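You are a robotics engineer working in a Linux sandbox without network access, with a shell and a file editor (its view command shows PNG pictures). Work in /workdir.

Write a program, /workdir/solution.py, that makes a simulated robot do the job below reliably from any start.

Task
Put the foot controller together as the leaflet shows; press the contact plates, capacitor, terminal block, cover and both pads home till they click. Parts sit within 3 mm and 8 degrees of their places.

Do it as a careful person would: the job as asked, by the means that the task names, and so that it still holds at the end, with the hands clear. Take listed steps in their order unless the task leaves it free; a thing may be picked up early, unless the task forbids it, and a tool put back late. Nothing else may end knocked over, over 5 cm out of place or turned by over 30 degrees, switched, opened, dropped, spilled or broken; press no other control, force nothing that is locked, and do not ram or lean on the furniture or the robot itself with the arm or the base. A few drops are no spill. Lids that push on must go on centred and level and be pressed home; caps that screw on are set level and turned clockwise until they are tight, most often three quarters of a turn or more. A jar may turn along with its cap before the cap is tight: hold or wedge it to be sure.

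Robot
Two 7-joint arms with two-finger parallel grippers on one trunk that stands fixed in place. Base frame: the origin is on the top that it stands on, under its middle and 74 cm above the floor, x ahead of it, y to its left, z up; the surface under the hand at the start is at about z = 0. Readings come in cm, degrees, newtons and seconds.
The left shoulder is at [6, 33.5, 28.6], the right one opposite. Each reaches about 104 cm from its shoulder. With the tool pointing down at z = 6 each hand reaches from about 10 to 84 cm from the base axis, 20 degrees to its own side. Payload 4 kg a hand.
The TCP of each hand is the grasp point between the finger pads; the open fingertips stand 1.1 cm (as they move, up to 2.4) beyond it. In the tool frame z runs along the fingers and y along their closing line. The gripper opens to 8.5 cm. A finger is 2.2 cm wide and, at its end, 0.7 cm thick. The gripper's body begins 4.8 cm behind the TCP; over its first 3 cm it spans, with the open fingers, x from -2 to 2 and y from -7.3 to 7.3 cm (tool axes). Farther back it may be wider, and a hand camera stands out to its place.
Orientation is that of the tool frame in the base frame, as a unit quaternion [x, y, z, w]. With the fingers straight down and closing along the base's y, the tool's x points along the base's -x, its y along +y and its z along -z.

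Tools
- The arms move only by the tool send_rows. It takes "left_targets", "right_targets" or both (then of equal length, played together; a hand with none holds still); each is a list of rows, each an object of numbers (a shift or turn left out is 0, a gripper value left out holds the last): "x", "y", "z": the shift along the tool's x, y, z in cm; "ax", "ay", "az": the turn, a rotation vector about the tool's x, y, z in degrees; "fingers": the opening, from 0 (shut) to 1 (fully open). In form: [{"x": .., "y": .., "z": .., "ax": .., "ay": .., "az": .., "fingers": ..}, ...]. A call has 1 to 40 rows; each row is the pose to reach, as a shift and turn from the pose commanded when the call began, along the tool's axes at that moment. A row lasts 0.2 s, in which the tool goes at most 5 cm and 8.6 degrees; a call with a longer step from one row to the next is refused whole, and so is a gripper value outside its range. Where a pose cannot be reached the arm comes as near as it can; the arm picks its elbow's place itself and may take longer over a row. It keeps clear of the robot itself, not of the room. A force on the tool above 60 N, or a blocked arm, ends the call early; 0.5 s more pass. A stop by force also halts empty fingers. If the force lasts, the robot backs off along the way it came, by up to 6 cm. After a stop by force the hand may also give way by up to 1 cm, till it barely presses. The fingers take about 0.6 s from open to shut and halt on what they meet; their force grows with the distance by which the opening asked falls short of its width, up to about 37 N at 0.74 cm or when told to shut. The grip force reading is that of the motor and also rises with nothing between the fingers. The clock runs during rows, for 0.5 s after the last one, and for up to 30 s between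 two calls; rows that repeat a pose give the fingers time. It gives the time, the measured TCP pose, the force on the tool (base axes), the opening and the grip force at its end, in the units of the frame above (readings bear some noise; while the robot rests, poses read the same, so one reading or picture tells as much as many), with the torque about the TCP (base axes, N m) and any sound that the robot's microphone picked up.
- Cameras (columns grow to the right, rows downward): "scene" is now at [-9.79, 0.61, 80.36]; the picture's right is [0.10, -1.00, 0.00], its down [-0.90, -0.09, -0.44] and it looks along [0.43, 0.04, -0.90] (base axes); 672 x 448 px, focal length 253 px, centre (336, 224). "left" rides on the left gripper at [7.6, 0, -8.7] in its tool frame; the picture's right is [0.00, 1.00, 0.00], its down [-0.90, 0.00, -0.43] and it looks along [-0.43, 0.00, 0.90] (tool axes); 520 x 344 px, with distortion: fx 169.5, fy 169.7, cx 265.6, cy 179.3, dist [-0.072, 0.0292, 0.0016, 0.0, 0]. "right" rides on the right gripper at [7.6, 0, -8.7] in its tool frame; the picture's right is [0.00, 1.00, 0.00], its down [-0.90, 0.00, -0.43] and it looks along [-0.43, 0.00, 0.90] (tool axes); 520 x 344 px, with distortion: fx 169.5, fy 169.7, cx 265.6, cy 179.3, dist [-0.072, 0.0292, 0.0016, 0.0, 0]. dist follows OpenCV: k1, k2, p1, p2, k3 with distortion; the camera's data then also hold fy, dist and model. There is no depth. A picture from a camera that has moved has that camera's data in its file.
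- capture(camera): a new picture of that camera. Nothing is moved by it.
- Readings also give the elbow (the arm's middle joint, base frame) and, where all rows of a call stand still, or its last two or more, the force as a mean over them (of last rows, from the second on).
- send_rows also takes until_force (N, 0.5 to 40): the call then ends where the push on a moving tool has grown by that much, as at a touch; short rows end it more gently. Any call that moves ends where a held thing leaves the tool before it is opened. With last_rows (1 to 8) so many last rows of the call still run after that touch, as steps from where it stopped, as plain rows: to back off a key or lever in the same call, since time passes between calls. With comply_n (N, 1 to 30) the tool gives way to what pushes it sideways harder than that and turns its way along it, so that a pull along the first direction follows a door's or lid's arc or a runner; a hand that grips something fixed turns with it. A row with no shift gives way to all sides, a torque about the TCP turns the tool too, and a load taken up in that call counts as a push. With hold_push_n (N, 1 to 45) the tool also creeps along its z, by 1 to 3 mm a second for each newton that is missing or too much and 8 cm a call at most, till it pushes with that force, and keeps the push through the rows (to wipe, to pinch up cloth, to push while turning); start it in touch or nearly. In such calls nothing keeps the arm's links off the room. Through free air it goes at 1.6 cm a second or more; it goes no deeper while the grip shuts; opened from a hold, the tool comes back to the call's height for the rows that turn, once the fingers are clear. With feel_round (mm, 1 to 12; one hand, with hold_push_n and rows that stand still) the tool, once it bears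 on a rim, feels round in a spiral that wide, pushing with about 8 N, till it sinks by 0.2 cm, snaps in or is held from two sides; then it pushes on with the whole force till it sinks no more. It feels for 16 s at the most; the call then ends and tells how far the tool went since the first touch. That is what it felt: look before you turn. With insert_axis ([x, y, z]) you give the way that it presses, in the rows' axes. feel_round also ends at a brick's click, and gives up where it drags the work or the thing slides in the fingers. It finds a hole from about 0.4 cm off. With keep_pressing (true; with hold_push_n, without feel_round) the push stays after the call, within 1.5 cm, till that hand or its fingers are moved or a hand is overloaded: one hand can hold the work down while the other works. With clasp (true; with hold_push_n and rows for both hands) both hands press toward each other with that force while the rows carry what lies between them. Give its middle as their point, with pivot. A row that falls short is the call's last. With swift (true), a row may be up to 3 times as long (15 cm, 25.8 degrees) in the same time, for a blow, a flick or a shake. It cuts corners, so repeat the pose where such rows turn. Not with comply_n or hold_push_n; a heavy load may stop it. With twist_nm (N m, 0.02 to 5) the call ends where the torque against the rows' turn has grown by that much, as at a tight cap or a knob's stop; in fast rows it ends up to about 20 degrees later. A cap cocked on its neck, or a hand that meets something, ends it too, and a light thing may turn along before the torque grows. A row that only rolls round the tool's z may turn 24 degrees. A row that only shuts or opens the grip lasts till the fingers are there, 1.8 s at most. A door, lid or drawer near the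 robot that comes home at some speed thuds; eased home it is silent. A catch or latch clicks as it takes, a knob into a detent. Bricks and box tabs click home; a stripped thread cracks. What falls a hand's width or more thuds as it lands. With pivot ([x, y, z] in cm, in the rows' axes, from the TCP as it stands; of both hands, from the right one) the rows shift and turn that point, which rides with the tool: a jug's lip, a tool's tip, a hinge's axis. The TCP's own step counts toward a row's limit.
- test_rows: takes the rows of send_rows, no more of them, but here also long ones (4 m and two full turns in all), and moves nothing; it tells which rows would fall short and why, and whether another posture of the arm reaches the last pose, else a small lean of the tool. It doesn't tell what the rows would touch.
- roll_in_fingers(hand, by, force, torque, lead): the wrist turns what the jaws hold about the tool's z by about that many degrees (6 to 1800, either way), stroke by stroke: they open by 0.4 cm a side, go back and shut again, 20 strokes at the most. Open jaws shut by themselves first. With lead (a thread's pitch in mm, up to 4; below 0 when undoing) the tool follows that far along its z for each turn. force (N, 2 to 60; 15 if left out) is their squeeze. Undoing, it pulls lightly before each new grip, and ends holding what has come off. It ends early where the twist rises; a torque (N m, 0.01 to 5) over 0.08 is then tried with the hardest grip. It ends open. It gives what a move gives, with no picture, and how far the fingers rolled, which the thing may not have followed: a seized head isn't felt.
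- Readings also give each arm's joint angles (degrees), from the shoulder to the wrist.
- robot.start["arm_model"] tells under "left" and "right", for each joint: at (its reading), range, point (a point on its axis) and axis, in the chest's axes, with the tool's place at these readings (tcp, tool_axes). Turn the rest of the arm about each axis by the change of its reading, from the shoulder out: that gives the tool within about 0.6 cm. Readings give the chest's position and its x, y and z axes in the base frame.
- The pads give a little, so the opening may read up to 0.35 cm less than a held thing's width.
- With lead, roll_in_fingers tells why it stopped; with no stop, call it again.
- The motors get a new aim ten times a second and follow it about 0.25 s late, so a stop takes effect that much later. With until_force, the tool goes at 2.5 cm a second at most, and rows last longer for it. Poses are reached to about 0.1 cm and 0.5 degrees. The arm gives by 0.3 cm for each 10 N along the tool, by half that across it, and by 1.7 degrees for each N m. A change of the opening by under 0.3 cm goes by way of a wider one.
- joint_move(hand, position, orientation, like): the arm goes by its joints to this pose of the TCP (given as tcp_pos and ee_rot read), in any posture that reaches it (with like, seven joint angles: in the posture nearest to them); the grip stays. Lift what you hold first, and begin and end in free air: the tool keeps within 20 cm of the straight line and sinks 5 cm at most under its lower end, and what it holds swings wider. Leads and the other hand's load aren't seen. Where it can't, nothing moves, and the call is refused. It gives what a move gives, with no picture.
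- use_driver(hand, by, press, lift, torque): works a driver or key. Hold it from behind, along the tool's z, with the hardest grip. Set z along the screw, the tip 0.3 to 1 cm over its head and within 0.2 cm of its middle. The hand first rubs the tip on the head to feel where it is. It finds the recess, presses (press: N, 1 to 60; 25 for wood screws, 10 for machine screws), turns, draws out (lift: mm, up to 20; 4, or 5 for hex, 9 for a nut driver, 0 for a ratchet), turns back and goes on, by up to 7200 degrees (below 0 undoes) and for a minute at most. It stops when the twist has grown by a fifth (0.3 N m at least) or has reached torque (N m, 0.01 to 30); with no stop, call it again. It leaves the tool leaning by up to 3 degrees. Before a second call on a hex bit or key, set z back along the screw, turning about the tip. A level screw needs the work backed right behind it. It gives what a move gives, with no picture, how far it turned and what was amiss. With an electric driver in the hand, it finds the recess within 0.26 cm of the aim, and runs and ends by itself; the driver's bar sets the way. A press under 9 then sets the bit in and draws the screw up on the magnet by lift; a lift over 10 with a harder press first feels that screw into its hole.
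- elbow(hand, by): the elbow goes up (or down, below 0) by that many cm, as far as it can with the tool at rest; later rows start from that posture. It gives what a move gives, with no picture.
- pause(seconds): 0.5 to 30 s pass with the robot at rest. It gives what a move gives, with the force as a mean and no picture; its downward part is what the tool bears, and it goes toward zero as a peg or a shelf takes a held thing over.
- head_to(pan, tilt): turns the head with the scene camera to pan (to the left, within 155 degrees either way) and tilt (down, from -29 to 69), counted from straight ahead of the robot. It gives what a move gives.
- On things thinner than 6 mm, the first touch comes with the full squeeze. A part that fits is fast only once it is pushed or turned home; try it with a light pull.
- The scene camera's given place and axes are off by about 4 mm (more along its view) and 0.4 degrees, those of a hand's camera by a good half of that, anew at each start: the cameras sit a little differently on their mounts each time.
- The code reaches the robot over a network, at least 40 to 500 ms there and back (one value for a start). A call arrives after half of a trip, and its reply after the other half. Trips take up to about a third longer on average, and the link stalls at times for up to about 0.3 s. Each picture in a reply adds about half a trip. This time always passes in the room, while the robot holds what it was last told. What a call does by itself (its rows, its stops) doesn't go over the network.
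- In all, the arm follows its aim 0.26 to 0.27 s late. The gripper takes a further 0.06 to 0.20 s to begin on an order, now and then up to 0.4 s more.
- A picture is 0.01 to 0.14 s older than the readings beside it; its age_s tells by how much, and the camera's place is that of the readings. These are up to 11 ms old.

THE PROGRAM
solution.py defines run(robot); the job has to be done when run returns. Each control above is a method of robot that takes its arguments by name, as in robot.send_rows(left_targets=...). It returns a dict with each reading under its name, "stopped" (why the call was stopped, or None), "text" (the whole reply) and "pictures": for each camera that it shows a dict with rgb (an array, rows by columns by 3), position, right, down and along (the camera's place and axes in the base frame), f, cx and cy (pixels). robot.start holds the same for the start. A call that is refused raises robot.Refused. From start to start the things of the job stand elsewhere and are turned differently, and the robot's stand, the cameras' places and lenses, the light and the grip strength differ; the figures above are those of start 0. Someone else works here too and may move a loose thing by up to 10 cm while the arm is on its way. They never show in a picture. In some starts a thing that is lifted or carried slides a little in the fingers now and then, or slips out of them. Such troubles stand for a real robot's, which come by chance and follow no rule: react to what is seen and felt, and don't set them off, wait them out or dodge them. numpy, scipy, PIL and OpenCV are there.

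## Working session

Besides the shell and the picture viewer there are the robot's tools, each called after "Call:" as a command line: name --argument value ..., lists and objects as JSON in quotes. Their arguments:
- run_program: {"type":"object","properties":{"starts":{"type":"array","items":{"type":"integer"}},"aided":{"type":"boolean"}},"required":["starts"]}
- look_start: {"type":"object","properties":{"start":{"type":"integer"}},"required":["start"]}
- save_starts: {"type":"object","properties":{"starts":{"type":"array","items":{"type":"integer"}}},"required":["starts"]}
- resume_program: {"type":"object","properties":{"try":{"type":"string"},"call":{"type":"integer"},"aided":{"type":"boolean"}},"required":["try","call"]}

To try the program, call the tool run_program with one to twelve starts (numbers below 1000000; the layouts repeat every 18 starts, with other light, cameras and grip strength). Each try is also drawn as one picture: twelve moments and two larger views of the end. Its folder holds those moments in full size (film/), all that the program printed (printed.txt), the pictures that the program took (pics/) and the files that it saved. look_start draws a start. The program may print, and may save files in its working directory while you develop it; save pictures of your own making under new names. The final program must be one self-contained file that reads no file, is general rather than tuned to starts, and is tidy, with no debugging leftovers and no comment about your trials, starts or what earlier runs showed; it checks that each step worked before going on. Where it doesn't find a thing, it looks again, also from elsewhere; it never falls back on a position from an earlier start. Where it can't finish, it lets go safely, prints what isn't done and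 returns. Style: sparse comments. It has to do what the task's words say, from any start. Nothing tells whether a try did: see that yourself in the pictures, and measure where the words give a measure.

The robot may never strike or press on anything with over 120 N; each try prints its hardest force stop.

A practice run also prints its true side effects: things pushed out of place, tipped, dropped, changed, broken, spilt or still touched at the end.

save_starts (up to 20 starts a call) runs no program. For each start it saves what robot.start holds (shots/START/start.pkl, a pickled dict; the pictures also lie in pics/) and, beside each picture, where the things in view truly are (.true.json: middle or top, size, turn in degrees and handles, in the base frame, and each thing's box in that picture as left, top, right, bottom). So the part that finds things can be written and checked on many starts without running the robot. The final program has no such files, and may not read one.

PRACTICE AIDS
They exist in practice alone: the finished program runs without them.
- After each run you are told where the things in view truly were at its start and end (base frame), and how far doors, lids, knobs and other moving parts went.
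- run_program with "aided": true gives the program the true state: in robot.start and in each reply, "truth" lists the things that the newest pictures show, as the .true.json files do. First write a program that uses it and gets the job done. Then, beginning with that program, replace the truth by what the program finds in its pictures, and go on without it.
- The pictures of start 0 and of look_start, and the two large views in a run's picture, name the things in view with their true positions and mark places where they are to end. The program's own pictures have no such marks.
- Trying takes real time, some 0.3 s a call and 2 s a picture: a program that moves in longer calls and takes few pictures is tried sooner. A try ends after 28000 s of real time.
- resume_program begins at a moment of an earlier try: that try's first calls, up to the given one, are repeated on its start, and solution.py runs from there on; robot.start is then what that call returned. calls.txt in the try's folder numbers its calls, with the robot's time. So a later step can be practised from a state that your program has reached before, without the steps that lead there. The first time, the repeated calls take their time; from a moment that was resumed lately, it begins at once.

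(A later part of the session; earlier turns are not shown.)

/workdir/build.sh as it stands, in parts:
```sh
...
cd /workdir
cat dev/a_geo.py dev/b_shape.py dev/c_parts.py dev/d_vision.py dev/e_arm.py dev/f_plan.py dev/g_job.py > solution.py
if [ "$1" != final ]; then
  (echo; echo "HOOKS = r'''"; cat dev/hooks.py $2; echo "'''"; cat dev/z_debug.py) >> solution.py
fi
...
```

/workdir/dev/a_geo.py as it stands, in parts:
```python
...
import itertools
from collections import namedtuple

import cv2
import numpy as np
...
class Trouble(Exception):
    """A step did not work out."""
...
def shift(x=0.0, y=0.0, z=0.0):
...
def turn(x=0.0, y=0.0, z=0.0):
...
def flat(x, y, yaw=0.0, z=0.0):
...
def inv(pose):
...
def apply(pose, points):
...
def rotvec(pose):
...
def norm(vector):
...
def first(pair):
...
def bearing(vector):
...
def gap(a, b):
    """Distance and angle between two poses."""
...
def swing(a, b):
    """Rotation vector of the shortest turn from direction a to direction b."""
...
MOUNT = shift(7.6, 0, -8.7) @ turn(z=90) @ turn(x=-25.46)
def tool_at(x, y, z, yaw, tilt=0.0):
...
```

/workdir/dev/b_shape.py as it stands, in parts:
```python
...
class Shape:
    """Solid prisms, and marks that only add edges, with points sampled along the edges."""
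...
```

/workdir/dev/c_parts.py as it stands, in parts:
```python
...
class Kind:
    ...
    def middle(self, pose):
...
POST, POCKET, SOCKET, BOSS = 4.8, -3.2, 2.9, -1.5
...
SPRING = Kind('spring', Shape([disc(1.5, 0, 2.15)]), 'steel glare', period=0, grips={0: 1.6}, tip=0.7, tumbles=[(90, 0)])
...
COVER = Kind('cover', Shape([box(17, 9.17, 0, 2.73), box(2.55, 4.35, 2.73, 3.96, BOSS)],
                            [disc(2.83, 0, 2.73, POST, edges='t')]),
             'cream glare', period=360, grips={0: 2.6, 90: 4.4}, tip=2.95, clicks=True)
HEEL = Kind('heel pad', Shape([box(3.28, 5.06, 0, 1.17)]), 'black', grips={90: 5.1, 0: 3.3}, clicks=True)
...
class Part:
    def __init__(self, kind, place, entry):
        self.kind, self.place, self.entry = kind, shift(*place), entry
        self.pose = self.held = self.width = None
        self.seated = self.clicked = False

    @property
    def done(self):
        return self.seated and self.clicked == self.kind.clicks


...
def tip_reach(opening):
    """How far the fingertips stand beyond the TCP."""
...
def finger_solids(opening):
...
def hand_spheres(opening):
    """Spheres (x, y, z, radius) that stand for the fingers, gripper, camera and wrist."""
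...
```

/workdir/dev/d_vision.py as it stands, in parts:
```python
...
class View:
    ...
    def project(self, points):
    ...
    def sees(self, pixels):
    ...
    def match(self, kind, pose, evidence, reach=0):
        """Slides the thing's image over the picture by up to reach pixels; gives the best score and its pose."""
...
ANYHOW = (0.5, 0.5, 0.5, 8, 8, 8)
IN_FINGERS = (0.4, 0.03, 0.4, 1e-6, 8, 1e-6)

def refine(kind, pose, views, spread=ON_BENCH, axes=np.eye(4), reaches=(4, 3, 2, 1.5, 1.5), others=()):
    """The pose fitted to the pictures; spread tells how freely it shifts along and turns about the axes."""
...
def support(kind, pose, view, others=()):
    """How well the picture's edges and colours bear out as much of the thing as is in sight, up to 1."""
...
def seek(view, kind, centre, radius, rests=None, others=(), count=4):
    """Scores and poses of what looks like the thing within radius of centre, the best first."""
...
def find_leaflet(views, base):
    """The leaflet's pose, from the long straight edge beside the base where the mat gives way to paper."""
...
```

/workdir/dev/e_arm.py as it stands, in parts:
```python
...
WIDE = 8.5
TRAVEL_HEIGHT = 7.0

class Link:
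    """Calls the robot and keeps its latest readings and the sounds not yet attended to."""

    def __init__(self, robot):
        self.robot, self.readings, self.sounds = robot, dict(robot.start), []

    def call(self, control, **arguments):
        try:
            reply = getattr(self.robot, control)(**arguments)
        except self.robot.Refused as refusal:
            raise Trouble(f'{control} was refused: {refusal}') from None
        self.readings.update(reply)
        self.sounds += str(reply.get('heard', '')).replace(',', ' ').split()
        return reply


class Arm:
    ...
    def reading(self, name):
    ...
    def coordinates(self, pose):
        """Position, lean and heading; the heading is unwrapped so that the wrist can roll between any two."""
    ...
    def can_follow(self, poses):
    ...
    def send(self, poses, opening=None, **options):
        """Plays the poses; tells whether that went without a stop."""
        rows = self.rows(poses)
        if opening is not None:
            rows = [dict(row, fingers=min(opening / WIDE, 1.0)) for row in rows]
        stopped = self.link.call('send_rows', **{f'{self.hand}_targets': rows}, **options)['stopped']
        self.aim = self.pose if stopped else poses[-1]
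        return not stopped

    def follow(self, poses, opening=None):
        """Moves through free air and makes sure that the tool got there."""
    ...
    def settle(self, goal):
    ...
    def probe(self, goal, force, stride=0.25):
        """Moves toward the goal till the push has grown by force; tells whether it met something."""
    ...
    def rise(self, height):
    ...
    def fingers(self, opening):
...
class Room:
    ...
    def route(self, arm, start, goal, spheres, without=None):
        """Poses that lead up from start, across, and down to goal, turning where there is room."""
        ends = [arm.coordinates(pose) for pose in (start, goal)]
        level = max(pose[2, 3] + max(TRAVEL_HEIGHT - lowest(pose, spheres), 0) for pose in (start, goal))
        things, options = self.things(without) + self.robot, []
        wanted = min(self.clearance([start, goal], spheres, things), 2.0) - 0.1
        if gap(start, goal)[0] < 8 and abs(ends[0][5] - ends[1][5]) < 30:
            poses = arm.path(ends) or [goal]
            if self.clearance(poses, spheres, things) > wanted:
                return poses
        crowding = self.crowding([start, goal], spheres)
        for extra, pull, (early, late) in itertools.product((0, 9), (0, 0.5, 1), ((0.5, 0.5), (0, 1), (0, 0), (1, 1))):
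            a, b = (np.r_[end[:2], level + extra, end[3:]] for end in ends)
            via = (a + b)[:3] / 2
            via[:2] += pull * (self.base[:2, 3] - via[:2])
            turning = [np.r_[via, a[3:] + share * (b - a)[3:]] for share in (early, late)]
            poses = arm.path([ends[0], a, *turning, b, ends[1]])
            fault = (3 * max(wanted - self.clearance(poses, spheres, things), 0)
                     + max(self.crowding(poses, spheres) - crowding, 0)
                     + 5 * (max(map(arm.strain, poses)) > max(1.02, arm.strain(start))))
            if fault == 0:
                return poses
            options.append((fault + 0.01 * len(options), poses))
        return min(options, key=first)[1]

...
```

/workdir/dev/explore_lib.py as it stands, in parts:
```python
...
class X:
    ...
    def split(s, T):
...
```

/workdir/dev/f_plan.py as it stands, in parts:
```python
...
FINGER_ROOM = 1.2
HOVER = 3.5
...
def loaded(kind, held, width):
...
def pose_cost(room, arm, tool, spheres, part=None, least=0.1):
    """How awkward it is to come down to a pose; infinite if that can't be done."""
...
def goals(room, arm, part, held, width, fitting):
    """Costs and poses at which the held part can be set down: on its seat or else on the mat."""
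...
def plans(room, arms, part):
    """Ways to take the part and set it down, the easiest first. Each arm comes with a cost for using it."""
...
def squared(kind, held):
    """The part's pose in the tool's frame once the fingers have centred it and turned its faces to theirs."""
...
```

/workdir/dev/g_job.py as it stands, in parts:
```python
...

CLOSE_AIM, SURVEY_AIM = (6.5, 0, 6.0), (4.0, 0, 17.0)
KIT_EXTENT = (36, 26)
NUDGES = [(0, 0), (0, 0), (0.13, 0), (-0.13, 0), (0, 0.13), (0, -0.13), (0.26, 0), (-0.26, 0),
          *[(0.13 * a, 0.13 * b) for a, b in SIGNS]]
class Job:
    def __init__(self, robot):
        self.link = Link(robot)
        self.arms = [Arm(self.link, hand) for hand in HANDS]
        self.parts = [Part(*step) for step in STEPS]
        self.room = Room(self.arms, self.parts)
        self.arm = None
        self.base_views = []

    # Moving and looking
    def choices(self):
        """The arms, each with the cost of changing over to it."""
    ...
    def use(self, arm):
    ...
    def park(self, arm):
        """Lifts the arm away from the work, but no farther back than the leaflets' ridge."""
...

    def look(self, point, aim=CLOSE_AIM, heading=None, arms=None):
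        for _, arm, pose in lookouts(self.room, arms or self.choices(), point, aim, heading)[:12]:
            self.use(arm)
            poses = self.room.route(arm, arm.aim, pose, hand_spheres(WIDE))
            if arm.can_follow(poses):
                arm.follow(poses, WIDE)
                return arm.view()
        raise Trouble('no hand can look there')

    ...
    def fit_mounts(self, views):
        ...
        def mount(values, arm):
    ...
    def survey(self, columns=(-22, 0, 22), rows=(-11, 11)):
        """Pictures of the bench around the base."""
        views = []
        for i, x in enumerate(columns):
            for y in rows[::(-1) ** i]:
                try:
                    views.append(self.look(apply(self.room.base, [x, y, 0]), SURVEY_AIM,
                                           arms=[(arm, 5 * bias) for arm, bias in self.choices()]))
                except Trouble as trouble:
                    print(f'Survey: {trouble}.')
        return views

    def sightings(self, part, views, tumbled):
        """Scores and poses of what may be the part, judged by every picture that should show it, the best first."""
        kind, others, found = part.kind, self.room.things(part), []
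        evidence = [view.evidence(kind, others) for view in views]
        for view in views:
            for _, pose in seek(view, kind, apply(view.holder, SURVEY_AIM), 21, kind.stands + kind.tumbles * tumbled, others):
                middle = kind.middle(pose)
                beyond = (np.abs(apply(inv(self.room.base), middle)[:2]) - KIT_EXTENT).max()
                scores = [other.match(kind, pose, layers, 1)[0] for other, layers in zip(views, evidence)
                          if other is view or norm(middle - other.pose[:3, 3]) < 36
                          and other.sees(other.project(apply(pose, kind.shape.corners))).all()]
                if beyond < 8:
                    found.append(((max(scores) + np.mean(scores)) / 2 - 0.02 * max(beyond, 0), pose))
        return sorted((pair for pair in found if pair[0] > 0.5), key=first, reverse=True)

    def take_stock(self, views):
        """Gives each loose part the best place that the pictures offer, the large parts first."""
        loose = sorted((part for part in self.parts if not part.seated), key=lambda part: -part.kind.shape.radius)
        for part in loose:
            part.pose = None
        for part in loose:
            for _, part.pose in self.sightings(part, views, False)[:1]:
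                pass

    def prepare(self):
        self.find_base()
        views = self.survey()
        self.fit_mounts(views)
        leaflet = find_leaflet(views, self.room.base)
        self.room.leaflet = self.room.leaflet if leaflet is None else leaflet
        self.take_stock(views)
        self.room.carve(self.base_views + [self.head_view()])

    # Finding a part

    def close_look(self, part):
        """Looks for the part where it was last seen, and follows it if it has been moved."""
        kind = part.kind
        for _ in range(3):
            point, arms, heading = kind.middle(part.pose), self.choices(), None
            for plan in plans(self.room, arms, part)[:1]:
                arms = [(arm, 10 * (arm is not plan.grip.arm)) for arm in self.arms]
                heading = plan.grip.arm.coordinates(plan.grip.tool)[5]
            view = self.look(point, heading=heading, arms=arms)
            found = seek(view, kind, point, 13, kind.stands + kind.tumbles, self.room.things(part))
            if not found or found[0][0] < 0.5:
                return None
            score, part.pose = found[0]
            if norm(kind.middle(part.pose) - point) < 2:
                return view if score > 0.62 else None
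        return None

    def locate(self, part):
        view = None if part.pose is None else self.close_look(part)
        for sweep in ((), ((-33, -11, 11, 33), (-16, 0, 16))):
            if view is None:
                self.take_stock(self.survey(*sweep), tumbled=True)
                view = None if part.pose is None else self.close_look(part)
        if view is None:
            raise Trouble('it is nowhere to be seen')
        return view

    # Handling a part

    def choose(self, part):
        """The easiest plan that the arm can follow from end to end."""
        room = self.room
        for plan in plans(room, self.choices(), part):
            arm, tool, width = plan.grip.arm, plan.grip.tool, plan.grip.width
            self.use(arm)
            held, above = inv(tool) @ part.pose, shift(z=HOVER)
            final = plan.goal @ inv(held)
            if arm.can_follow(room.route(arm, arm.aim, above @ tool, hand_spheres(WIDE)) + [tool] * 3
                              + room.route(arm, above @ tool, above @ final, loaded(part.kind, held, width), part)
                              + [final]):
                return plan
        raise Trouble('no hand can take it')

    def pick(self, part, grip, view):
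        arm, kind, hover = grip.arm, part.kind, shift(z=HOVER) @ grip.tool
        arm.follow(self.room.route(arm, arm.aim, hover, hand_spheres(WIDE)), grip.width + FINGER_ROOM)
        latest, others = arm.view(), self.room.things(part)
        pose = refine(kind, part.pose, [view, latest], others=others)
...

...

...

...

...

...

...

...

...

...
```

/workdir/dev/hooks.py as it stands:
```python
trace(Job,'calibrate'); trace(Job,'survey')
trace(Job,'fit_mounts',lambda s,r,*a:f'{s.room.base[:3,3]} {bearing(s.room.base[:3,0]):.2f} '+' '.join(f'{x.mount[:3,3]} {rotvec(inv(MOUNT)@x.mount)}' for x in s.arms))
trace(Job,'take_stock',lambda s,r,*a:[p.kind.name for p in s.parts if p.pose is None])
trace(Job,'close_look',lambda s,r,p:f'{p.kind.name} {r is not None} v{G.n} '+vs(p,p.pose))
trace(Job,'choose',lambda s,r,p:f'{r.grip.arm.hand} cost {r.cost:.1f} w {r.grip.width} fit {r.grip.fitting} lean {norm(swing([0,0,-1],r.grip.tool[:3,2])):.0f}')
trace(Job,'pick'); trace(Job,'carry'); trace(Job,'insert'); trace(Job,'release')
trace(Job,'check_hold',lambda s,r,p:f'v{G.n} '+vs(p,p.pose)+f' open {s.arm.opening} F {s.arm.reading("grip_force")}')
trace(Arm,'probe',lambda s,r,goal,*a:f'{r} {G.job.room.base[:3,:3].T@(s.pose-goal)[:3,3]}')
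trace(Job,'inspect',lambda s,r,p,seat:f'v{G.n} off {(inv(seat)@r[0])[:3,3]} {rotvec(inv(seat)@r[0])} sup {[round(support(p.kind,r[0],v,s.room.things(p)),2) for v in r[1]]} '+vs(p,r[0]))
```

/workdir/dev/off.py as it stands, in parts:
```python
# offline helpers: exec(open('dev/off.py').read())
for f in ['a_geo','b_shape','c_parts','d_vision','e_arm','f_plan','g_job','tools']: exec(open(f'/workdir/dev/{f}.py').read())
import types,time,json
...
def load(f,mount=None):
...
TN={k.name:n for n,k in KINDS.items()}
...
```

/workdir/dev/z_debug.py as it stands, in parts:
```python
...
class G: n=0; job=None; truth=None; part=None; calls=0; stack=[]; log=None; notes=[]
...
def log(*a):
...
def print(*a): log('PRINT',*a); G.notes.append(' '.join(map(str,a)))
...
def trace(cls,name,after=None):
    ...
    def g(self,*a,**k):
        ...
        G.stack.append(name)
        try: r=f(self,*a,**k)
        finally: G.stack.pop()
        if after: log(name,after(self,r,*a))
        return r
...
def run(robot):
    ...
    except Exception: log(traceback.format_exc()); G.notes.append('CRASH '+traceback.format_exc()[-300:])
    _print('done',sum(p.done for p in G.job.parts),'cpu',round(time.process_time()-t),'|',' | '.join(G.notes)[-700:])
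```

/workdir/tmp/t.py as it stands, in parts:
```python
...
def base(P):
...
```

View /workdir/tmp/a.png

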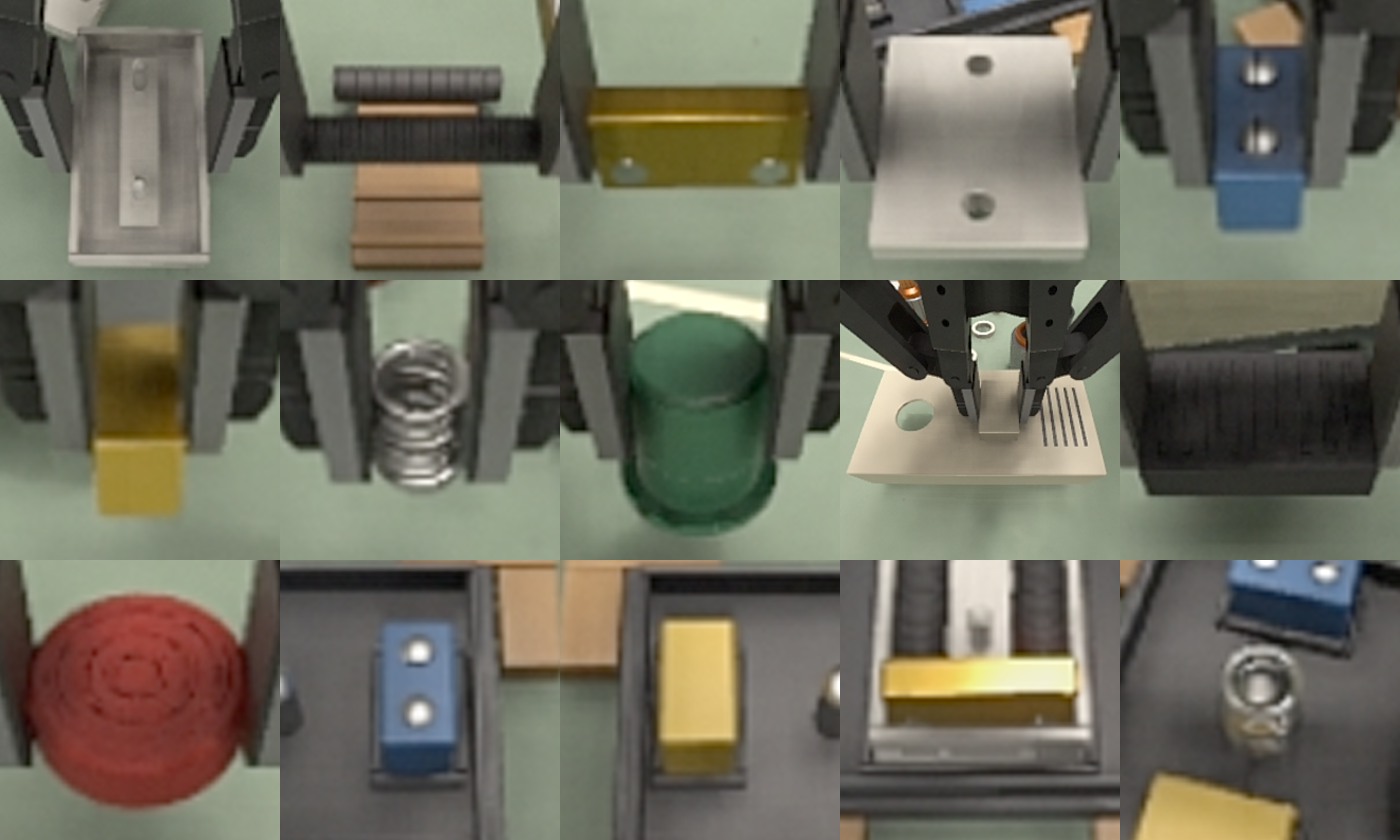

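```bash
cd /workdir && cat > tmp/t10.py <<'EOF'
exec(open('dev/off.py').read())
import collections
res=collections.defaultdict(list)
for d in sorted(glob.glob('runs/012*')):
    fs=sorted(glob.glob(d+'/v*.pkl'))
    for i,f in enumerate(fs):
        if 'pick-shut' in f and i+2<len(fs) and 'carry-check' in fs[i+2] and 'pick-check' in fs[i+1]:
            vs=[load(g) for g in fs[i:i+3]]; D=vs[1].D; k=STEPS[D['index']][0]; H=D['held']
            fing=Shape(finger_solids(vs[1].arm.opening),spacing=5)
            out=[]
            for sp in [(1e-6,1e-6,.4,1e-6,1e-6,1e-6),(.3,1e-6,.4,1e-6,6,1e-6)]:
                e=[]
                for v in vs:
                    P=v.holder@H; Q=refine(k,P,[v],sp,v.holder,(3,2,1.5,1.5))
                    e.append(np.r_[apply(inv(v.holder),k.middle(Q))[[0,2]]-k.middle(H)[[0,2]],rotvec(inv(v.holder)@Q@inv(H))[1]])
                out.append(np.array(e))
            t=[t for t in vs[2].D['truth'] if t['name']==TN[k.name]]
            m=k.middle(vs[2].holder@H); tz=min((m-q['centre'] for q in t),key=norm)[2] if t else 9
            res[k.name].append(np.r_[tz,out[0][:,1],out[1][2]-out[1][0]])
for k,r in res.items():
    print(k); print(np.array(r).round(2))
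EOF
python3 tmp/t10.py
```

```text
porcelain block
[[-0.03  0.07  0.09  0.08  0.01  0.02  0.55]
 [-0.07 -0.23 -0.05 -0.11 -0.08  0.27  6.34]
 [-0.02  0.13  0.13  0.14  0.05 -0.01  1.09]
 [-0.01  0.04  0.05  0.07  0.05  0.01  0.99]
 [-0.05  0.01  0.03  0.03  0.05 -0.02  0.51]
 [ 0.04  0.18  0.18  0.17  0.03 -0.05  0.93]]
carbon rod
[[-0.01  0.1   0.03 -0.13  0.51 -0.89  1.53]
 [-0.02  0.03 -0.02 -0.19  0.53 -0.89 -1.19]
 [ 0.02  0.05 -0.05  0.06 -0.02  0.03 -0.06]
 [ 0.    0.04 -0.01  0.06  0.16 -0.21  0.26]
 [-0.07  0.04 -0.07 -0.06  0.05 -0.16  1.04]
 [-0.04  0.1   0.13  0.11 -0.23  0.33  1.65]
 [-0.04  0.1  -0.02 -0.07  0.44 -0.79  1.67]
 [ 0.05  0.08  0.11  0.08 -0.23  0.29 -1.86]
 [-0.    0.08 -0.05 -0.05 -0.32  0.28 -0.44]
 [-0.04  0.   -0.01  0.01  0.22 -0.29 -0.68]
 [-0.03  0.02 -0.06  0.05  0.01  0.01  2.07]
 [ 0.06  0.01 -0.03 -0.01 -0.13  0.15 -0.43]]
contact plate
[[ 0.    0.03  0.02  0.07 -0.16  0.25  1.07]
 [ 0.01  0.12  0.11  0.08  0.05 -0.11 -0.76]
 [ 0.01  0.03  0.03  0.04 -0.03  0.05  0.35]
 [ 0.    0.1   0.08  0.11  0.   -0.   -0.65]
 [ 0.02  0.1   0.1   0.1   0.   -0.02 -0.8 ]
 [ 0.04  0.11  0.11  0.14  0.09 -0.06  1.95]
 [-0.04  0.02  0.01  0.02  0.05 -0.06 -0.23]
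 [-0.03  0.06  0.07  0.03  0.09 -0.16 -0.72]
 [-0.05  0.1   0.1   0.13  0.36 -0.36  4.41]
 [-0.    0.07  0.05  0.07  0.47 -0.48  5.09]
 [-0.06  0.05  0.03  0.05  0.1  -0.11  1.11]]
porcelain plate
[[ 0.    0.03  0.02  0.02 -0.02  0.03 -0.03]
 [ 0.02  0.06  0.06  0.04  0.   -0.06 -1.78]
 [ 0.06  0.06  0.02  0.07  0.01  0.03  1.61]
 [-0.02  0.03  0.    0.   -0.   -0.    0.45]]
terminal block
[[-0.03  0.09  0.12  0.07 -0.05  0.11  3.01]
 [-0.06  0.02 -0.04  0.05  0.09 -0.1   0.79]
 [ 0.26  0.11  0.21  0.38 -0.01  0.26  2.94]
 [-0.06  0.05 -0.04 -0.01 -0.18  0.27  5.79]
 [-0.    0.04 -0.02  0.05 -0.05  0.11  4.57]
 [-0.01  0.1   0.08  0.1  -0.05  0.09  1.14]]
capacitor
[[-0.03  0.08  0.03  0.02  0.31 -0.58  0.72]
 [-0.05 -0.01  0.   -0.01 -0.02  0.08  1.06]
 [-0.05  0.12  0.1   0.1   0.05 -0.03  3.57]
 [-0.06  0.08 -0.07  0.03 -0.05  0.1   3.3 ]
 [-0.03  0.12  0.02  0.08 -0.06  0.09  4.86]
 [-0.03  0.04 -0.14 -0.06 -0.11  0.14  5.89]]
plunger
[[-0.03  0.04  0.04  0.06 -0.06  0.09  0.32]
 [-0.04 -0.07  0.04  0.01  0.04 -0.04 -0.78]
 [-0.02  0.08 -0.03  0.14  0.07 -0.08 -1.12]
 [-0.07  0.07  0.06  0.07  0.2  -0.2   0.79]
 [-0.07  0.12  0.12  0.13 -0.1   0.1   0.38]
 [-0.02  0.11  0.11  0.11  0.   -0.01 -0.81]]
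cover
[[-0.01  0.07  0.07  0.06 -0.01  0.    0.28]
 [-0.02 -0.01 -0.02 -0.02 -0.01 -0.    0.18]
 [ 2.07  0.06  0.05 -0.21 -0.02 -0.17 -1.54]
 [-0.02  0.02  0.01  0.02  0.02 -0.    0.44]
 [-0.02  0.01 -0.01 -0.01  0.02 -0.02  0.81]
 [-0.01  0.03  0.01  0.01  0.   -0.01  0.49]]
heel pad
[[-0.08  0.06  0.07 -0.07  0.1  -0.15  3.27]
 [-0.03  0.07  0.06  0.03  0.01 -0.    2.63]
 [-0.11 -0.13 -0.16 -0.15 -0.03  0.13  1.99]
 [ 0.03  0.06  0.08 -0.06 -0.03  0.02  0.01]
 [-0.05  0.05  0.07  0.03  0.01 -0.03 -0.59]
 [ 0.    0.08  0.09  0.06 -0.03  0.02 -0.76]
 [ 0.   -0.01 -0.01  0.02 -0.02  0.1   1.13]
 [-0.06 -0.06 -0.08 -0.08 -0.03  0.1   1.52]]
toe pad
[[-0.14  0.03  0.02  0.04  0.03 -0.04  0.89]
 [-0.13  0.03  0.04  0.03  0.02 -0.04  0.66]
 [-0.02  0.05  0.08  0.02  0.06 -0.08  0.82]
 [-0.13 -0.01 -0.02 -0.02  0.01 -0.01  0.66]
 [-0.12  0.01  0.01  0.01  0.08 -0.1   1.19]
 [-0.05  0.05  0.06  0.08  0.08 -0.09  2.22]
 [-0.14  0.05  0.07  0.06  0.05 -0.05  2.28]
 [-0.11  0.01  0.01  0.02  0.06 -0.05  0.73]
 [-0.09  0.08  0.09  0.09  0.06 -0.05  1.67]
 [-0.04  0.07  0.07  0.07  0.08 -0.09  1.74]
 [-0.11  0.06  0.08  0.07  0.06 -0.06  1.08]
 [-0.06  0.04  0.05  0.04  0.04 -0.04  1.17]]
spring
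[[ 0.03  0.02  0.02  0.01  0.07  0.03  5.39]
 [-0.03  0.15 -0.14  0.24 -0.1   0.14  4.9 ]
 [-0.02  0.02  0.08  0.06  0.04  0.07  4.44]]
```

```bash
cd /workdir && cat > tmp/t11.py <<'EOF'
exec(open('dev/off.py').read())
import collections
res=collections.defaultdict(list); ins=collections.defaultdict(list); absent=collections.defaultdict(list)
def things(D,i): return [(BASE.shape,D['base'])]+[(STEPS[j][0].shape,p) for j,p in enumerate(D['poses']) if p is not None and j!=i]
for d in sorted(glob.glob('runs/012*')):
    fs=sorted(glob.glob(d+'/v*.pkl'))
    for i,f in enumerate(fs):
        if f.endswith('_pick.pkl') and 'close_look.' in fs[i-1]:
            a,b=load(fs[i-1]),load(f); D=b.D; j=D['index']; k=STEPS[j][0]; o=things(D,j)
            r=seek(a,k,k.middle(D['poses'][j]),5,others=o)
            if not r: continue
            P0=r[0][1]; P=refine(k,P0,[a,b],others=o)
            t=[t for t in D['truth'] if t['name']==TN[k.name]]
            e=[min([norm(k.middle(Q)[:2]-q['centre'][:2]) for q in t]+[9]) for Q in (P0,P)]
            res[k.name].append([r[0][0],*e,support(k,P,a,o),support(k,P,b,o)])
        if f.endswith('_inspect.pkl') and fs[i-1].endswith('_inspect.pkl'):
            vs=[load(fs[i-1]),load(f)]; D=vs[1].D; j=D['index']
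            for jj,store in ((j,ins),(j+1,absent)):
                if jj<13 and not STEPS[jj][0].clicks:
                    k=STEPS[jj][0]; o=things(D,jj); S=D['base']@shift(*STEPS[jj][1]); P=refine(k,S,vs,ANYHOW,others=o)
                    store[k.name].append([norm(k.middle(P)-k.middle(S)),norm(swing([0,0,1],P[:3,2])),*[support(k,P,v,o) for v in vs]])
for k,r in res.items():
    r=np.array(r); g=r[r[:,2]<.6]; print(k,len(g),'min score',g[:,0].min().round(2),'err max',g[:,1:3].max(0),'mean',g[:,1:3].mean(0),'sup',g[:,3:].min(0),'moved',r[r[:,2]>=.6][:,2:].round(2).tolist())
for k in ins: print(k,'present',np.array(ins[k]).round(2).tolist(),'\n   absent',np.array(absent[k]).round(2).tolist())
EOF
python3 tmp/t11.py
```

```text
porcelain block 6 min score 0.97 err max [0.077 0.042] mean [0.048 0.036] sup [0.842 0.789] moved []
carbon rod 12 min score 0.88 err max [0.079 0.094] mean [0.043 0.037] sup [0.813 0.787] moved []
contact plate 12 min score 0.91 err max [0.18  0.083] mean [0.108 0.047] sup [0.848 0.865] moved []
porcelain plate 4 min score 1.08 err max [0.087 0.087] mean [0.05  0.053] sup [0.96  0.853] moved [[5.37, 0.97, 0.01]]
terminal block 6 min score 0.85 err max [0.177 0.109] mean [0.1   0.049] sup [0.781 0.747] moved []
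capacitor 6 min score 0.97 err max [0.094 0.087] mean [0.056 0.053] sup [0.839 0.847] moved []
plunger 6 min score 0.65 err max [0.232 0.067] mean [0.093 0.042] sup [0.65  0.774] moved []
cover 7 min score 0.87 err max [0.084 0.092] mean [0.054 0.059] sup [0.839 0.812] moved []
heel pad 8 min score 1.03 err max [0.056 0.053] mean [0.034 0.032] sup [0.927 0.9  ] moved []
toe pad 12 min score 1.03 err max [0.064 0.054] mean [0.034 0.032] sup [0.928 0.887] moved []
spring 5 min score 0.7 err max [0.071 0.084] mean [0.055 0.063] sup [0.609 0.518] moved [[9.0, 0.83, 0.07], [6.1, 0.78, -0.01]]
porcelain block present [[0.11, 0.51, 0.86, 0.87], [0.11, 0.64, 0.84, 0.9], [0.08, 0.8, 0.82, 0.82], [0.11, 0.42, 0.82, 0.82], [0.07, 0.31, 0.83, 0.87], [0.03, 1.42, 0.83, 0.86]] 
   absent []
carbon rod present [[0.12, 3.4, 0.89, 0.86], [0.13, 6.32, 0.84, 0.89], [0.12, 3.03, 0.85, 0.87], [0.04, 3.85, 0.59, 0.93], [0.2, 0.68, 0.84, 0.88], [0.09, 3.6, 0.74, 0.89], [0.07, 4.75, 0.88, 0.9], [0.1, 0.94, 0.78, 0.9], [0.04, 3.2, 0.87, 0.91], [0.07, 3.99, 0.84, 0.91], [0.1, 3.67, 0.84, 0.89], [0.19, 3.26, 0.65, 0.9]] 
   absent [[0.44, 3.91, 0.24, 0.29], [0.16, 0.45, 0.31, 0.23], [0.31, 2.29, 0.24, 0.3], [0.14, 0.73, 0.31, 0.17], [1.14, 14.47, 0.26, 0.28], [0.23, 0.11, 0.33, 0.21], [0.33, 3.38, 0.16, 0.26], [0.1, 3.14, 0.31, 0.1], [1.17, 9.63, 0.25, 0.31], [0.11, 1.05, 0.27, 0.15], [1.13, 2.14, 0.31, 0.25], [0.08, 1.83, 0.31, 0.19]]
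porcelain plate present [[0.15, 0.84, 0.92, 0.66], [0.13, 0.41, 0.92, 0.96], [0.09, 0.85, 0.89, 0.91], [0.14, 0.67, 0.89, 0.96]] 
   absent [[0.97, 1.1, 0.48, 0.63], [0.97, 4.97, 0.49, 0.63], [0.9, 1.13, 0.49, 0.67], [0.89, 2.5, 0.5, 0.62], [0.79, 7.34, 0.52, 0.47]]
plunger present [[0.44, 0.59, 0.74, 0.54], [0.1, 0.12, 0.6, 0.59], [0.12, 0.14, 0.7, 0.74], [0.07, 0.2, 0.66, 0.78], [0.46, 0.3, 0.67, 0.76], [0.43, 0.61, 0.81, 0.76]] 
   absent [[0.2, 6.36, -0.07, 0.05], [0.27, 5.89, 0.12, 0.13], [0.18, 3.57, 0.05, 0.05]]
spring present [[0.19, 6.37, 0.59, 0.92], [0.1, 2.08, 0.72, 0.88], [0.17, 6.94, 0.66, 0.98]] 
   absent [[0.6, 3.67, 0.5, 0.55], [0.28, 3.1, 0.56, 0.51], [0.24, 6.45, 0.45, 0.51], [0.25, 3.35, 0.57, 0.64], [0.52, 2.06, 0.36, 0.5], [0.29, 4.14, 0.55, 0.55]]
```

```bash
cd /workdir && python3 - <<'EOF'
import re
def sub(f,a,b,n=1):
    s=open(f).read(); assert a in s,(f,a); open(f,'w').write(s.replace(a,b,n))
f='dev/e_arm.py'
sub(f,"TRAVEL_HEIGHT = 7.0","TRAVEL_HEIGHT = 4.6")
sub(f,'''"""Calls the robot and keeps its latest readings and the sounds not yet attended to."""''','''"""Calls the robot, keeps its latest readings and counts the catches heard to take and not to give way."""''')
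sub(f,"self.robot, self.readings, self.sounds = robot, dict(robot.start), []","self.robot, self.readings, self.catches = robot, dict(robot.start), 0")
sub(f,"        self.sounds += str(reply.get('heard', '')).replace(',', ' ').split()\n","        heard = str(reply.get('heard'))\n        self.catches += heard.count('snap') - heard.count('pop')\n")
sub(f,"        self.aim = self.pose if stopped else poses[-1]\n","        self.aim = self.pose if stopped else poses[-1]\n        if 'left the tool' in str(stopped):\n            raise Trouble('it slipped out')\n")
sub(f,"itertools.product((0, 9), (0, 0.5, 1)","itertools.product((0, 2.5, 11), (0, 0.5, 1)")
sub(f,"things), 2.0) - 0.1","things), 1.2) - 0.1")
f='dev/c_parts.py'
sub(f,'''        self.seated = self.clicked = False

    @property
    def done(self):
        return self.seated and self.clicked == self.kind.clicks
''','''        self.seated = self.astray = False
''')
f='dev/d_vision.py'
sub(f,"IN_FINGERS = (0.4, 0.03, 0.4, 1e-6, 8, 1e-6)","SLIDING = (1e-6, 1e-6, 0.4, 1e-6, 1e-6, 1e-6)")
s=open('dev/g_job.py').read()
s=s.replace('''            for _, part.pose in self.sightings(part, views, False)[:1]:
                pass
''','''            part.pose = next(self.sightings(part), None)
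''').replace("def take_stock(self, views):","def take_stock(self):")
a=s.index("    def sightings("); b=s.index("    def take_stock")
s=s[:a]+'''    def sightings(self, part, least=0.5):
        """Poses of what may be the part, judged by every survey picture that should show it, the best first."""
        kind, others, found = part.kind, self.room.things(part), []
        rests, views = kind.stands + kind.tumbles * part.astray, self.bench_views
        evidence = [view.evidence(kind, others) for view in views]
        for view in views:
            for _, pose in seek(view, kind, apply(view.holder, SURVEY_AIM), 21, rests, others):
                middle = kind.middle(pose)
                beyond = (np.abs(apply(inv(self.room.base), middle)[:2]) - KIT_EXTENT).max()
                scores = [other.match(kind, pose, layers, 1)[0] for other, layers in zip(views, evidence)
                          if other is view or norm(middle - other.pose[:3, 3]) < 36
                          and other.sees(other.project(apply(pose, kind.shape.corners))).all()]
                if beyond < 8:
                    found.append(((max(scores) + np.mean(scores)) / 2 - 0.02 * max(beyond, 0), pose))
        while found and max(found, key=first)[0] > least:
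            best = max(found, key=first)[1]
            found = [(score, pose) for score, pose in found if gap(pose, best)[0] > 3]
            yield best

'''+s[b:]
s=s.replace('''        """Pictures of the bench around the base."""
        views = []
''','''        """Takes pictures of the bench around the base."""
        views = self.bench_views = []
''').replace('''                    print(f'Survey: {trouble}.')
        return views
''','''                    print(f'Survey: {trouble}.')
''').replace("        self.base_views = []\n","        self.base_views, self.bench_views = [], []\n")
s=s.replace('''        views = self.survey()
        self.fit_mounts(views)
        leaflet = find_leaflet(views, self.room.base)''','''        self.survey()
        self.fit_mounts(self.bench_views)
        leaflet = find_leaflet(self.bench_views, self.room.base)''').replace("self.take_stock(views)","self.take_stock()")
a=s.index("    # Finding a part")
s=s[:a]+'''    # Finding a part

    def close_look(self, part):
        """Looks for the part where it is thought to be, and follows it if it has been moved."""
        kind = part.kind
        for _ in range(3):
            point, arms, heading = kind.middle(part.pose), self.choices(), None
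            for plan in plans(self.room, arms, part)[:1]:
                arms = [(arm, 10 * (arm is not plan.grip.arm)) for arm in self.arms]
                heading = plan.grip.arm.coordinates(plan.grip.tool)[5]
            view = self.look(point, (6.5, 0, max(6, kind.shape.radius + 2)), heading, arms)
            found = seek(view, kind, point, 13, kind.stands + kind.tumbles * part.astray, self.room.things(part))
            if not found or found[0][0] < 0.5:
                break
            score, part.pose = found[0]
            if norm(kind.middle(part.pose) - point) < 2:
                return [view] * (score > 0.6)
        return []

    def guesses(self, part):
        """Where the part may be: where it was last seen, then wherever ever wider surveys suggest."""
        if part.pose is not None:
            yield part.pose
        for sweep in ((), ((-30, -10, 10, 30), (-17, 0, 17))):
            self.survey(*sweep)
            self.take_stock()
            yield from itertools.islice(self.sightings(part, 0.4), 4)

    def locate(self, part):
        """Finds the part's pose; gives the pictures that show it."""
        for guess in self.guesses(part):
            part.pose = guess
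            with suppress(Trouble):
                views = self.close_look(part)
                if views:
                    return views
        part.pose = None
        raise Trouble('it is nowhere to be seen')

    # Handling a part

    def choose(self, part):
        """The easiest plan that the arm can follow from end to end."""
        room = self.room
        for plan in plans(room, self.choices(), part):
            arm, tool, width = plan.grip.arm, plan.grip.tool, plan.grip.width
            self.use(arm)
            held, above = inv(tool) @ part.pose, shift(z=HOVER)
            final = plan.goal @ inv(held)
            if arm.can_follow(room.route(arm, arm.aim, above @ tool, hand_spheres(WIDE)) + [tool] * 3
                              + room.route(arm, above @ tool, above @ final, loaded(part.kind, held, width), part)
                              + [final]):
                return plan
        raise Trouble('no hand can take it')

    def pick(self, part, grip, views):
        arm, kind, hover = grip.arm, part.kind, shift(z=HOVER) @ grip.tool
        arm.follow(self.room.route(arm, arm.aim, hover, hand_spheres(WIDE)), grip.width + FINGER_ROOM)
        latest, others = arm.view(), self.room.things(part)
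        pose = refine(kind, part.pose, [*views, latest], others=others)
        if support(kind, pose, latest, others) < 0.35:
            raise Trouble('it is not where it was')
        tool, part.pose = (pose @ inv(part.pose) if kind.period else shift(*(pose - part.pose)[:3, 3])) @ grip.tool, pose
        if arm.probe(tool, 6, 0.5) and gap(arm.pose, tool)[0] > 0.35:
            raise Trouble('the fingers met something')
        arm.fingers(0)
        if abs(arm.opening - grip.width) > 0.35:
            raise Trouble('the fingers missed it')
        part.held, part.width = squared(kind, inv(arm.pose) @ pose), grip.width
        arm.rise(HOVER)

    def holds(self, part):
        return part.held is not None and abs(self.arm.opening - part.width) < 0.35

    def carry(self, part, goal, height):
        """Brings the part over the goal and sees how far it has slid in the fingers."""
        arm, hover = self.arm, shift(z=height) @ goal @ inv(part.held)
        arm.follow(self.room.route(arm, arm.aim, hover, loaded(part.kind, part.held, part.width), part))
        view = arm.view()
        if not self.holds(part):
            raise Trouble('it slipped out')
        pose = arm.pose @ part.held
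        slid = (pose - refine(part.kind, pose, [view], SLIDING))[2, 3]
        if slid > 0.2:
            part.held = inv(arm.pose) @ shift(z=-slid) @ pose

    def insert(self, part, seat):
        """Lowers the part onto its seat, trying a little to each side where it catches."""
        arm, kind, catches = self.arm, part.kind, self.link.catches
        tool = seat @ inv(part.held)
        sideways = turn(z=arm.coordinates(tool)[5])
        for nudge in NUDGES:
            target = shift(*apply(sideways, [*nudge, 0])) @ tool
            arm.settle(shift(z=part.entry + 0.4) @ target)
            arm.probe(shift(z=-1.0) @ target, 10 if kind.clicks else 3)
            short = (arm.pose - tool)[2, 3]
            if self.link.catches > catches or short < (0.2 if kind.clicks else min(part.entry / 2, 0.55)):
                return
        raise Trouble('it does not go in')

    def set_down(self, part, goal):
        self.carry(part, goal, 2)
        self.arm.probe(shift(z=-1) @ goal @ inv(part.held), 3)
        self.release(part, goal)

    def release(self, part, pose):
        part.held, part.pose = None, pose
        self.arm.fingers(self.arm.opening + 0.8)
        self.arm.rise(HOVER + 1)

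    def press(self, part):
        """Pushes on the top of a part with the shut fingers."""
        arm, room, spheres = self.arm, self.room, hand_spheres(0)
        top = apply(part.pose, [BOSS * (part.kind is COVER), 0, part.kind.shape.corners[:, 2].max() + tip_reach(0)])
        hover = min((shift(z=1) @ tool_at(*top, yaw) for yaw in range(0, 360, 15)),
                    key=lambda pose: pose_cost(room, arm, pose, spheres) + gap(pose, arm.aim)[1] / 90)
        arm.follow(room.route(arm, arm.aim, shift(z=2) @ hover, spheres), 0)
        arm.settle(hover)
        arm.probe(shift(z=-3) @ hover, 18)
        arm.rise(HOVER)

    def secure(self, part):
        """Presses on the parts with a catch, the latest first, till all their catches hold."""
        fitted = self.parts[:self.parts.index(part) + 1]
        clicking = [each for each in fitted if each.kind.clicks]
        for each in reversed(clicking):
            if self.link.catches < len(clicking):
                self.press(each)
            if each.kind in (COVER, HEEL):
                break
        if self.link.catches < len(clicking):
            raise Trouble('a catch does not hold')

    def inspect(self, part):
        """Makes sure from two sides that the part sits in its place."""
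        kind, seat, others = part.kind, part.pose, self.room.things(part)
        views = [self.look(kind.middle(seat), aim, arms=[(self.arm, 0)]) for aim in ((1, 0, 6), (10, 0, 6))]
        pose = refine(kind, seat, views, ANYHOW, others=others)
        seen = np.mean([support(kind, pose, view, others) for view in views]) > (0.66 if kind is SPRING else 0.5)
        if not seen or norm(kind.middle(pose) - kind.middle(seat)) > 0.35 or norm(swing(pose[:3, 2], seat[:3, 2])) > 12:
            raise Trouble('it does not sit in its place')

    def fit(self, part):
        views = self.locate(part)
        _, grip, goal = self.choose(part)
        self.pick(part, grip, views)
        part.astray = True
        if grip.fitting:
            self.carry(part, goal, part.entry + 1.5)
            self.insert(part, goal)
            self.release(part, goal)
            self.secure(part)
            if not part.kind.clicks:
                self.inspect(part)
            part.seated = True
        else:
            self.set_down(part, goal)

    def let_go(self, part):
        """Frees the hand: what it still holds is set down on the mat."""
        arm = self.arm
        self.link.call('pause', seconds=1)
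        if self.holds(part):
            with suppress(Trouble):
                arm.rise(HOVER)
                for _, goal in goals(self.room, arm, part, part.held, part.width, False)[:1]:
                    return self.set_down(part, goal)
        if self.holds(part):
            with suppress(Trouble):
                arm.probe(shift(z=-arm.aim[2, 3]) @ arm.aim, 3)
        if part.held is not None:
            pose = arm.pose @ part.held
            part.pose = flat(*part.kind.middle(pose)[:2], bearing(pose[:3, 0]))
        self.release(part, part.pose)

    def assemble(self):
        self.prepare()
        for part in self.parts:
            for _ in range(ATTEMPTS):
                try:
                    self.fit(part)
                except Trouble as trouble:
                    print(f'The {part.kind.name}: {trouble}.')
                    with suppress(Trouble):
                        self.let_go(part)
                if part.seated or part.pose is None:
                    break
            if not part.seated:
                raise Trouble(f'the {part.kind.name} could not be fitted')


def run(robot):
    job = Job(robot)
    try:
        job.assemble()
        print('The foot controller is assembled.')
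    except Trouble as trouble:
        print(f'Stopped: {trouble}. Not fitted: {", ".join(part.kind.name for part in job.parts if not part.seated)}.')
    if job.arm:
        with suppress(Trouble):
            job.park(job.arm)
'''
s=s.replace("CLOSE_AIM, SURVEY_AIM = (6.5, 0, 6.0), (4.0, 0, 17.0)","ATTEMPTS = 8\nSURVEY_AIM = (4.0, 0, 17.0)").replace("aim=CLOSE_AIM, heading","aim, heading")
open('dev/g_job.py','w').write(s)
sub('dev/a_geo.py',"from collections import namedtuple\n","from collections import namedtuple\nfrom contextlib import suppress\n")
sub('dev/z_debug.py',"sum(p.done for p","sum(p.seated for p")
sub('dev/z_debug.py',"        try: r=f(self,*a,**k)\n","        try: r=f(self,*a,**k)\n        except Trouble as t: log(name,'TROUBLE',t); raise\n")
open('dev/hooks.py','w').write('''trace(Job,'calibrate'); trace(Job,'survey')
trace(Job,'fit_mounts',lambda s,r,*a:f'{s.room.base[:3,3]} {bearing(s.room.base[:3,0]):.2f} '+' '.join(f'{x.mount[:3,3]} {rotvec(inv(MOUNT)@x.mount)}' for x in s.arms))
trace(Job,'take_stock',lambda s,r,*a:[p.kind.name for p in s.parts if p.pose is None])
trace(Job,'close_look',lambda s,r,p:f'{p.kind.name} {bool(r)} v{G.n} '+vs(p,p.pose))
trace(Job,'study',lambda s,r,p:f'{p.kind.name} {bool(r)} v{G.n} '+vs(p,p.pose))
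trace(Job,'choose',lambda s,r,p:f'{r.grip.arm.hand} cost {r.cost:.1f} w {r.grip.width} fit {r.grip.fitting} lean {norm(swing([0,0,-1],r.grip.tool[:3,2])):.0f}')
trace(Job,'pick',lambda s,r,*a:''); trace(Job,'insert'); trace(Job,'release'); trace(Job,'inspect'); trace(Job,'secure'); trace(Job,'press',lambda s,r,p:p.kind.name)
trace(Job,'let_go',lambda s,r,p:vs(p,p.pose)[:26])
trace(Job,'carry',lambda s,r,p,*a:f'v{G.n} '+vs(p,s.arm.pose@p.held)+f' open {s.arm.opening} F {s.arm.reading("grip_force")}')
trace(Arm,'probe',lambda s,r,goal,*a:f'{r} {G.job.room.base[:3,:3].T@(s.pose-goal)[:3,3]}')
''')
EOF
cat > dev/sub.py <<'EOF'
def sub(f,a,b,n=1):
    f=f'/workdir/dev/{f}.py'; s=open(f).read(); assert a in s,(f,a); open(f,'w').write(s.replace(a,b,n))
EOF
./build.sh
```

```text
1294 solution.py
```

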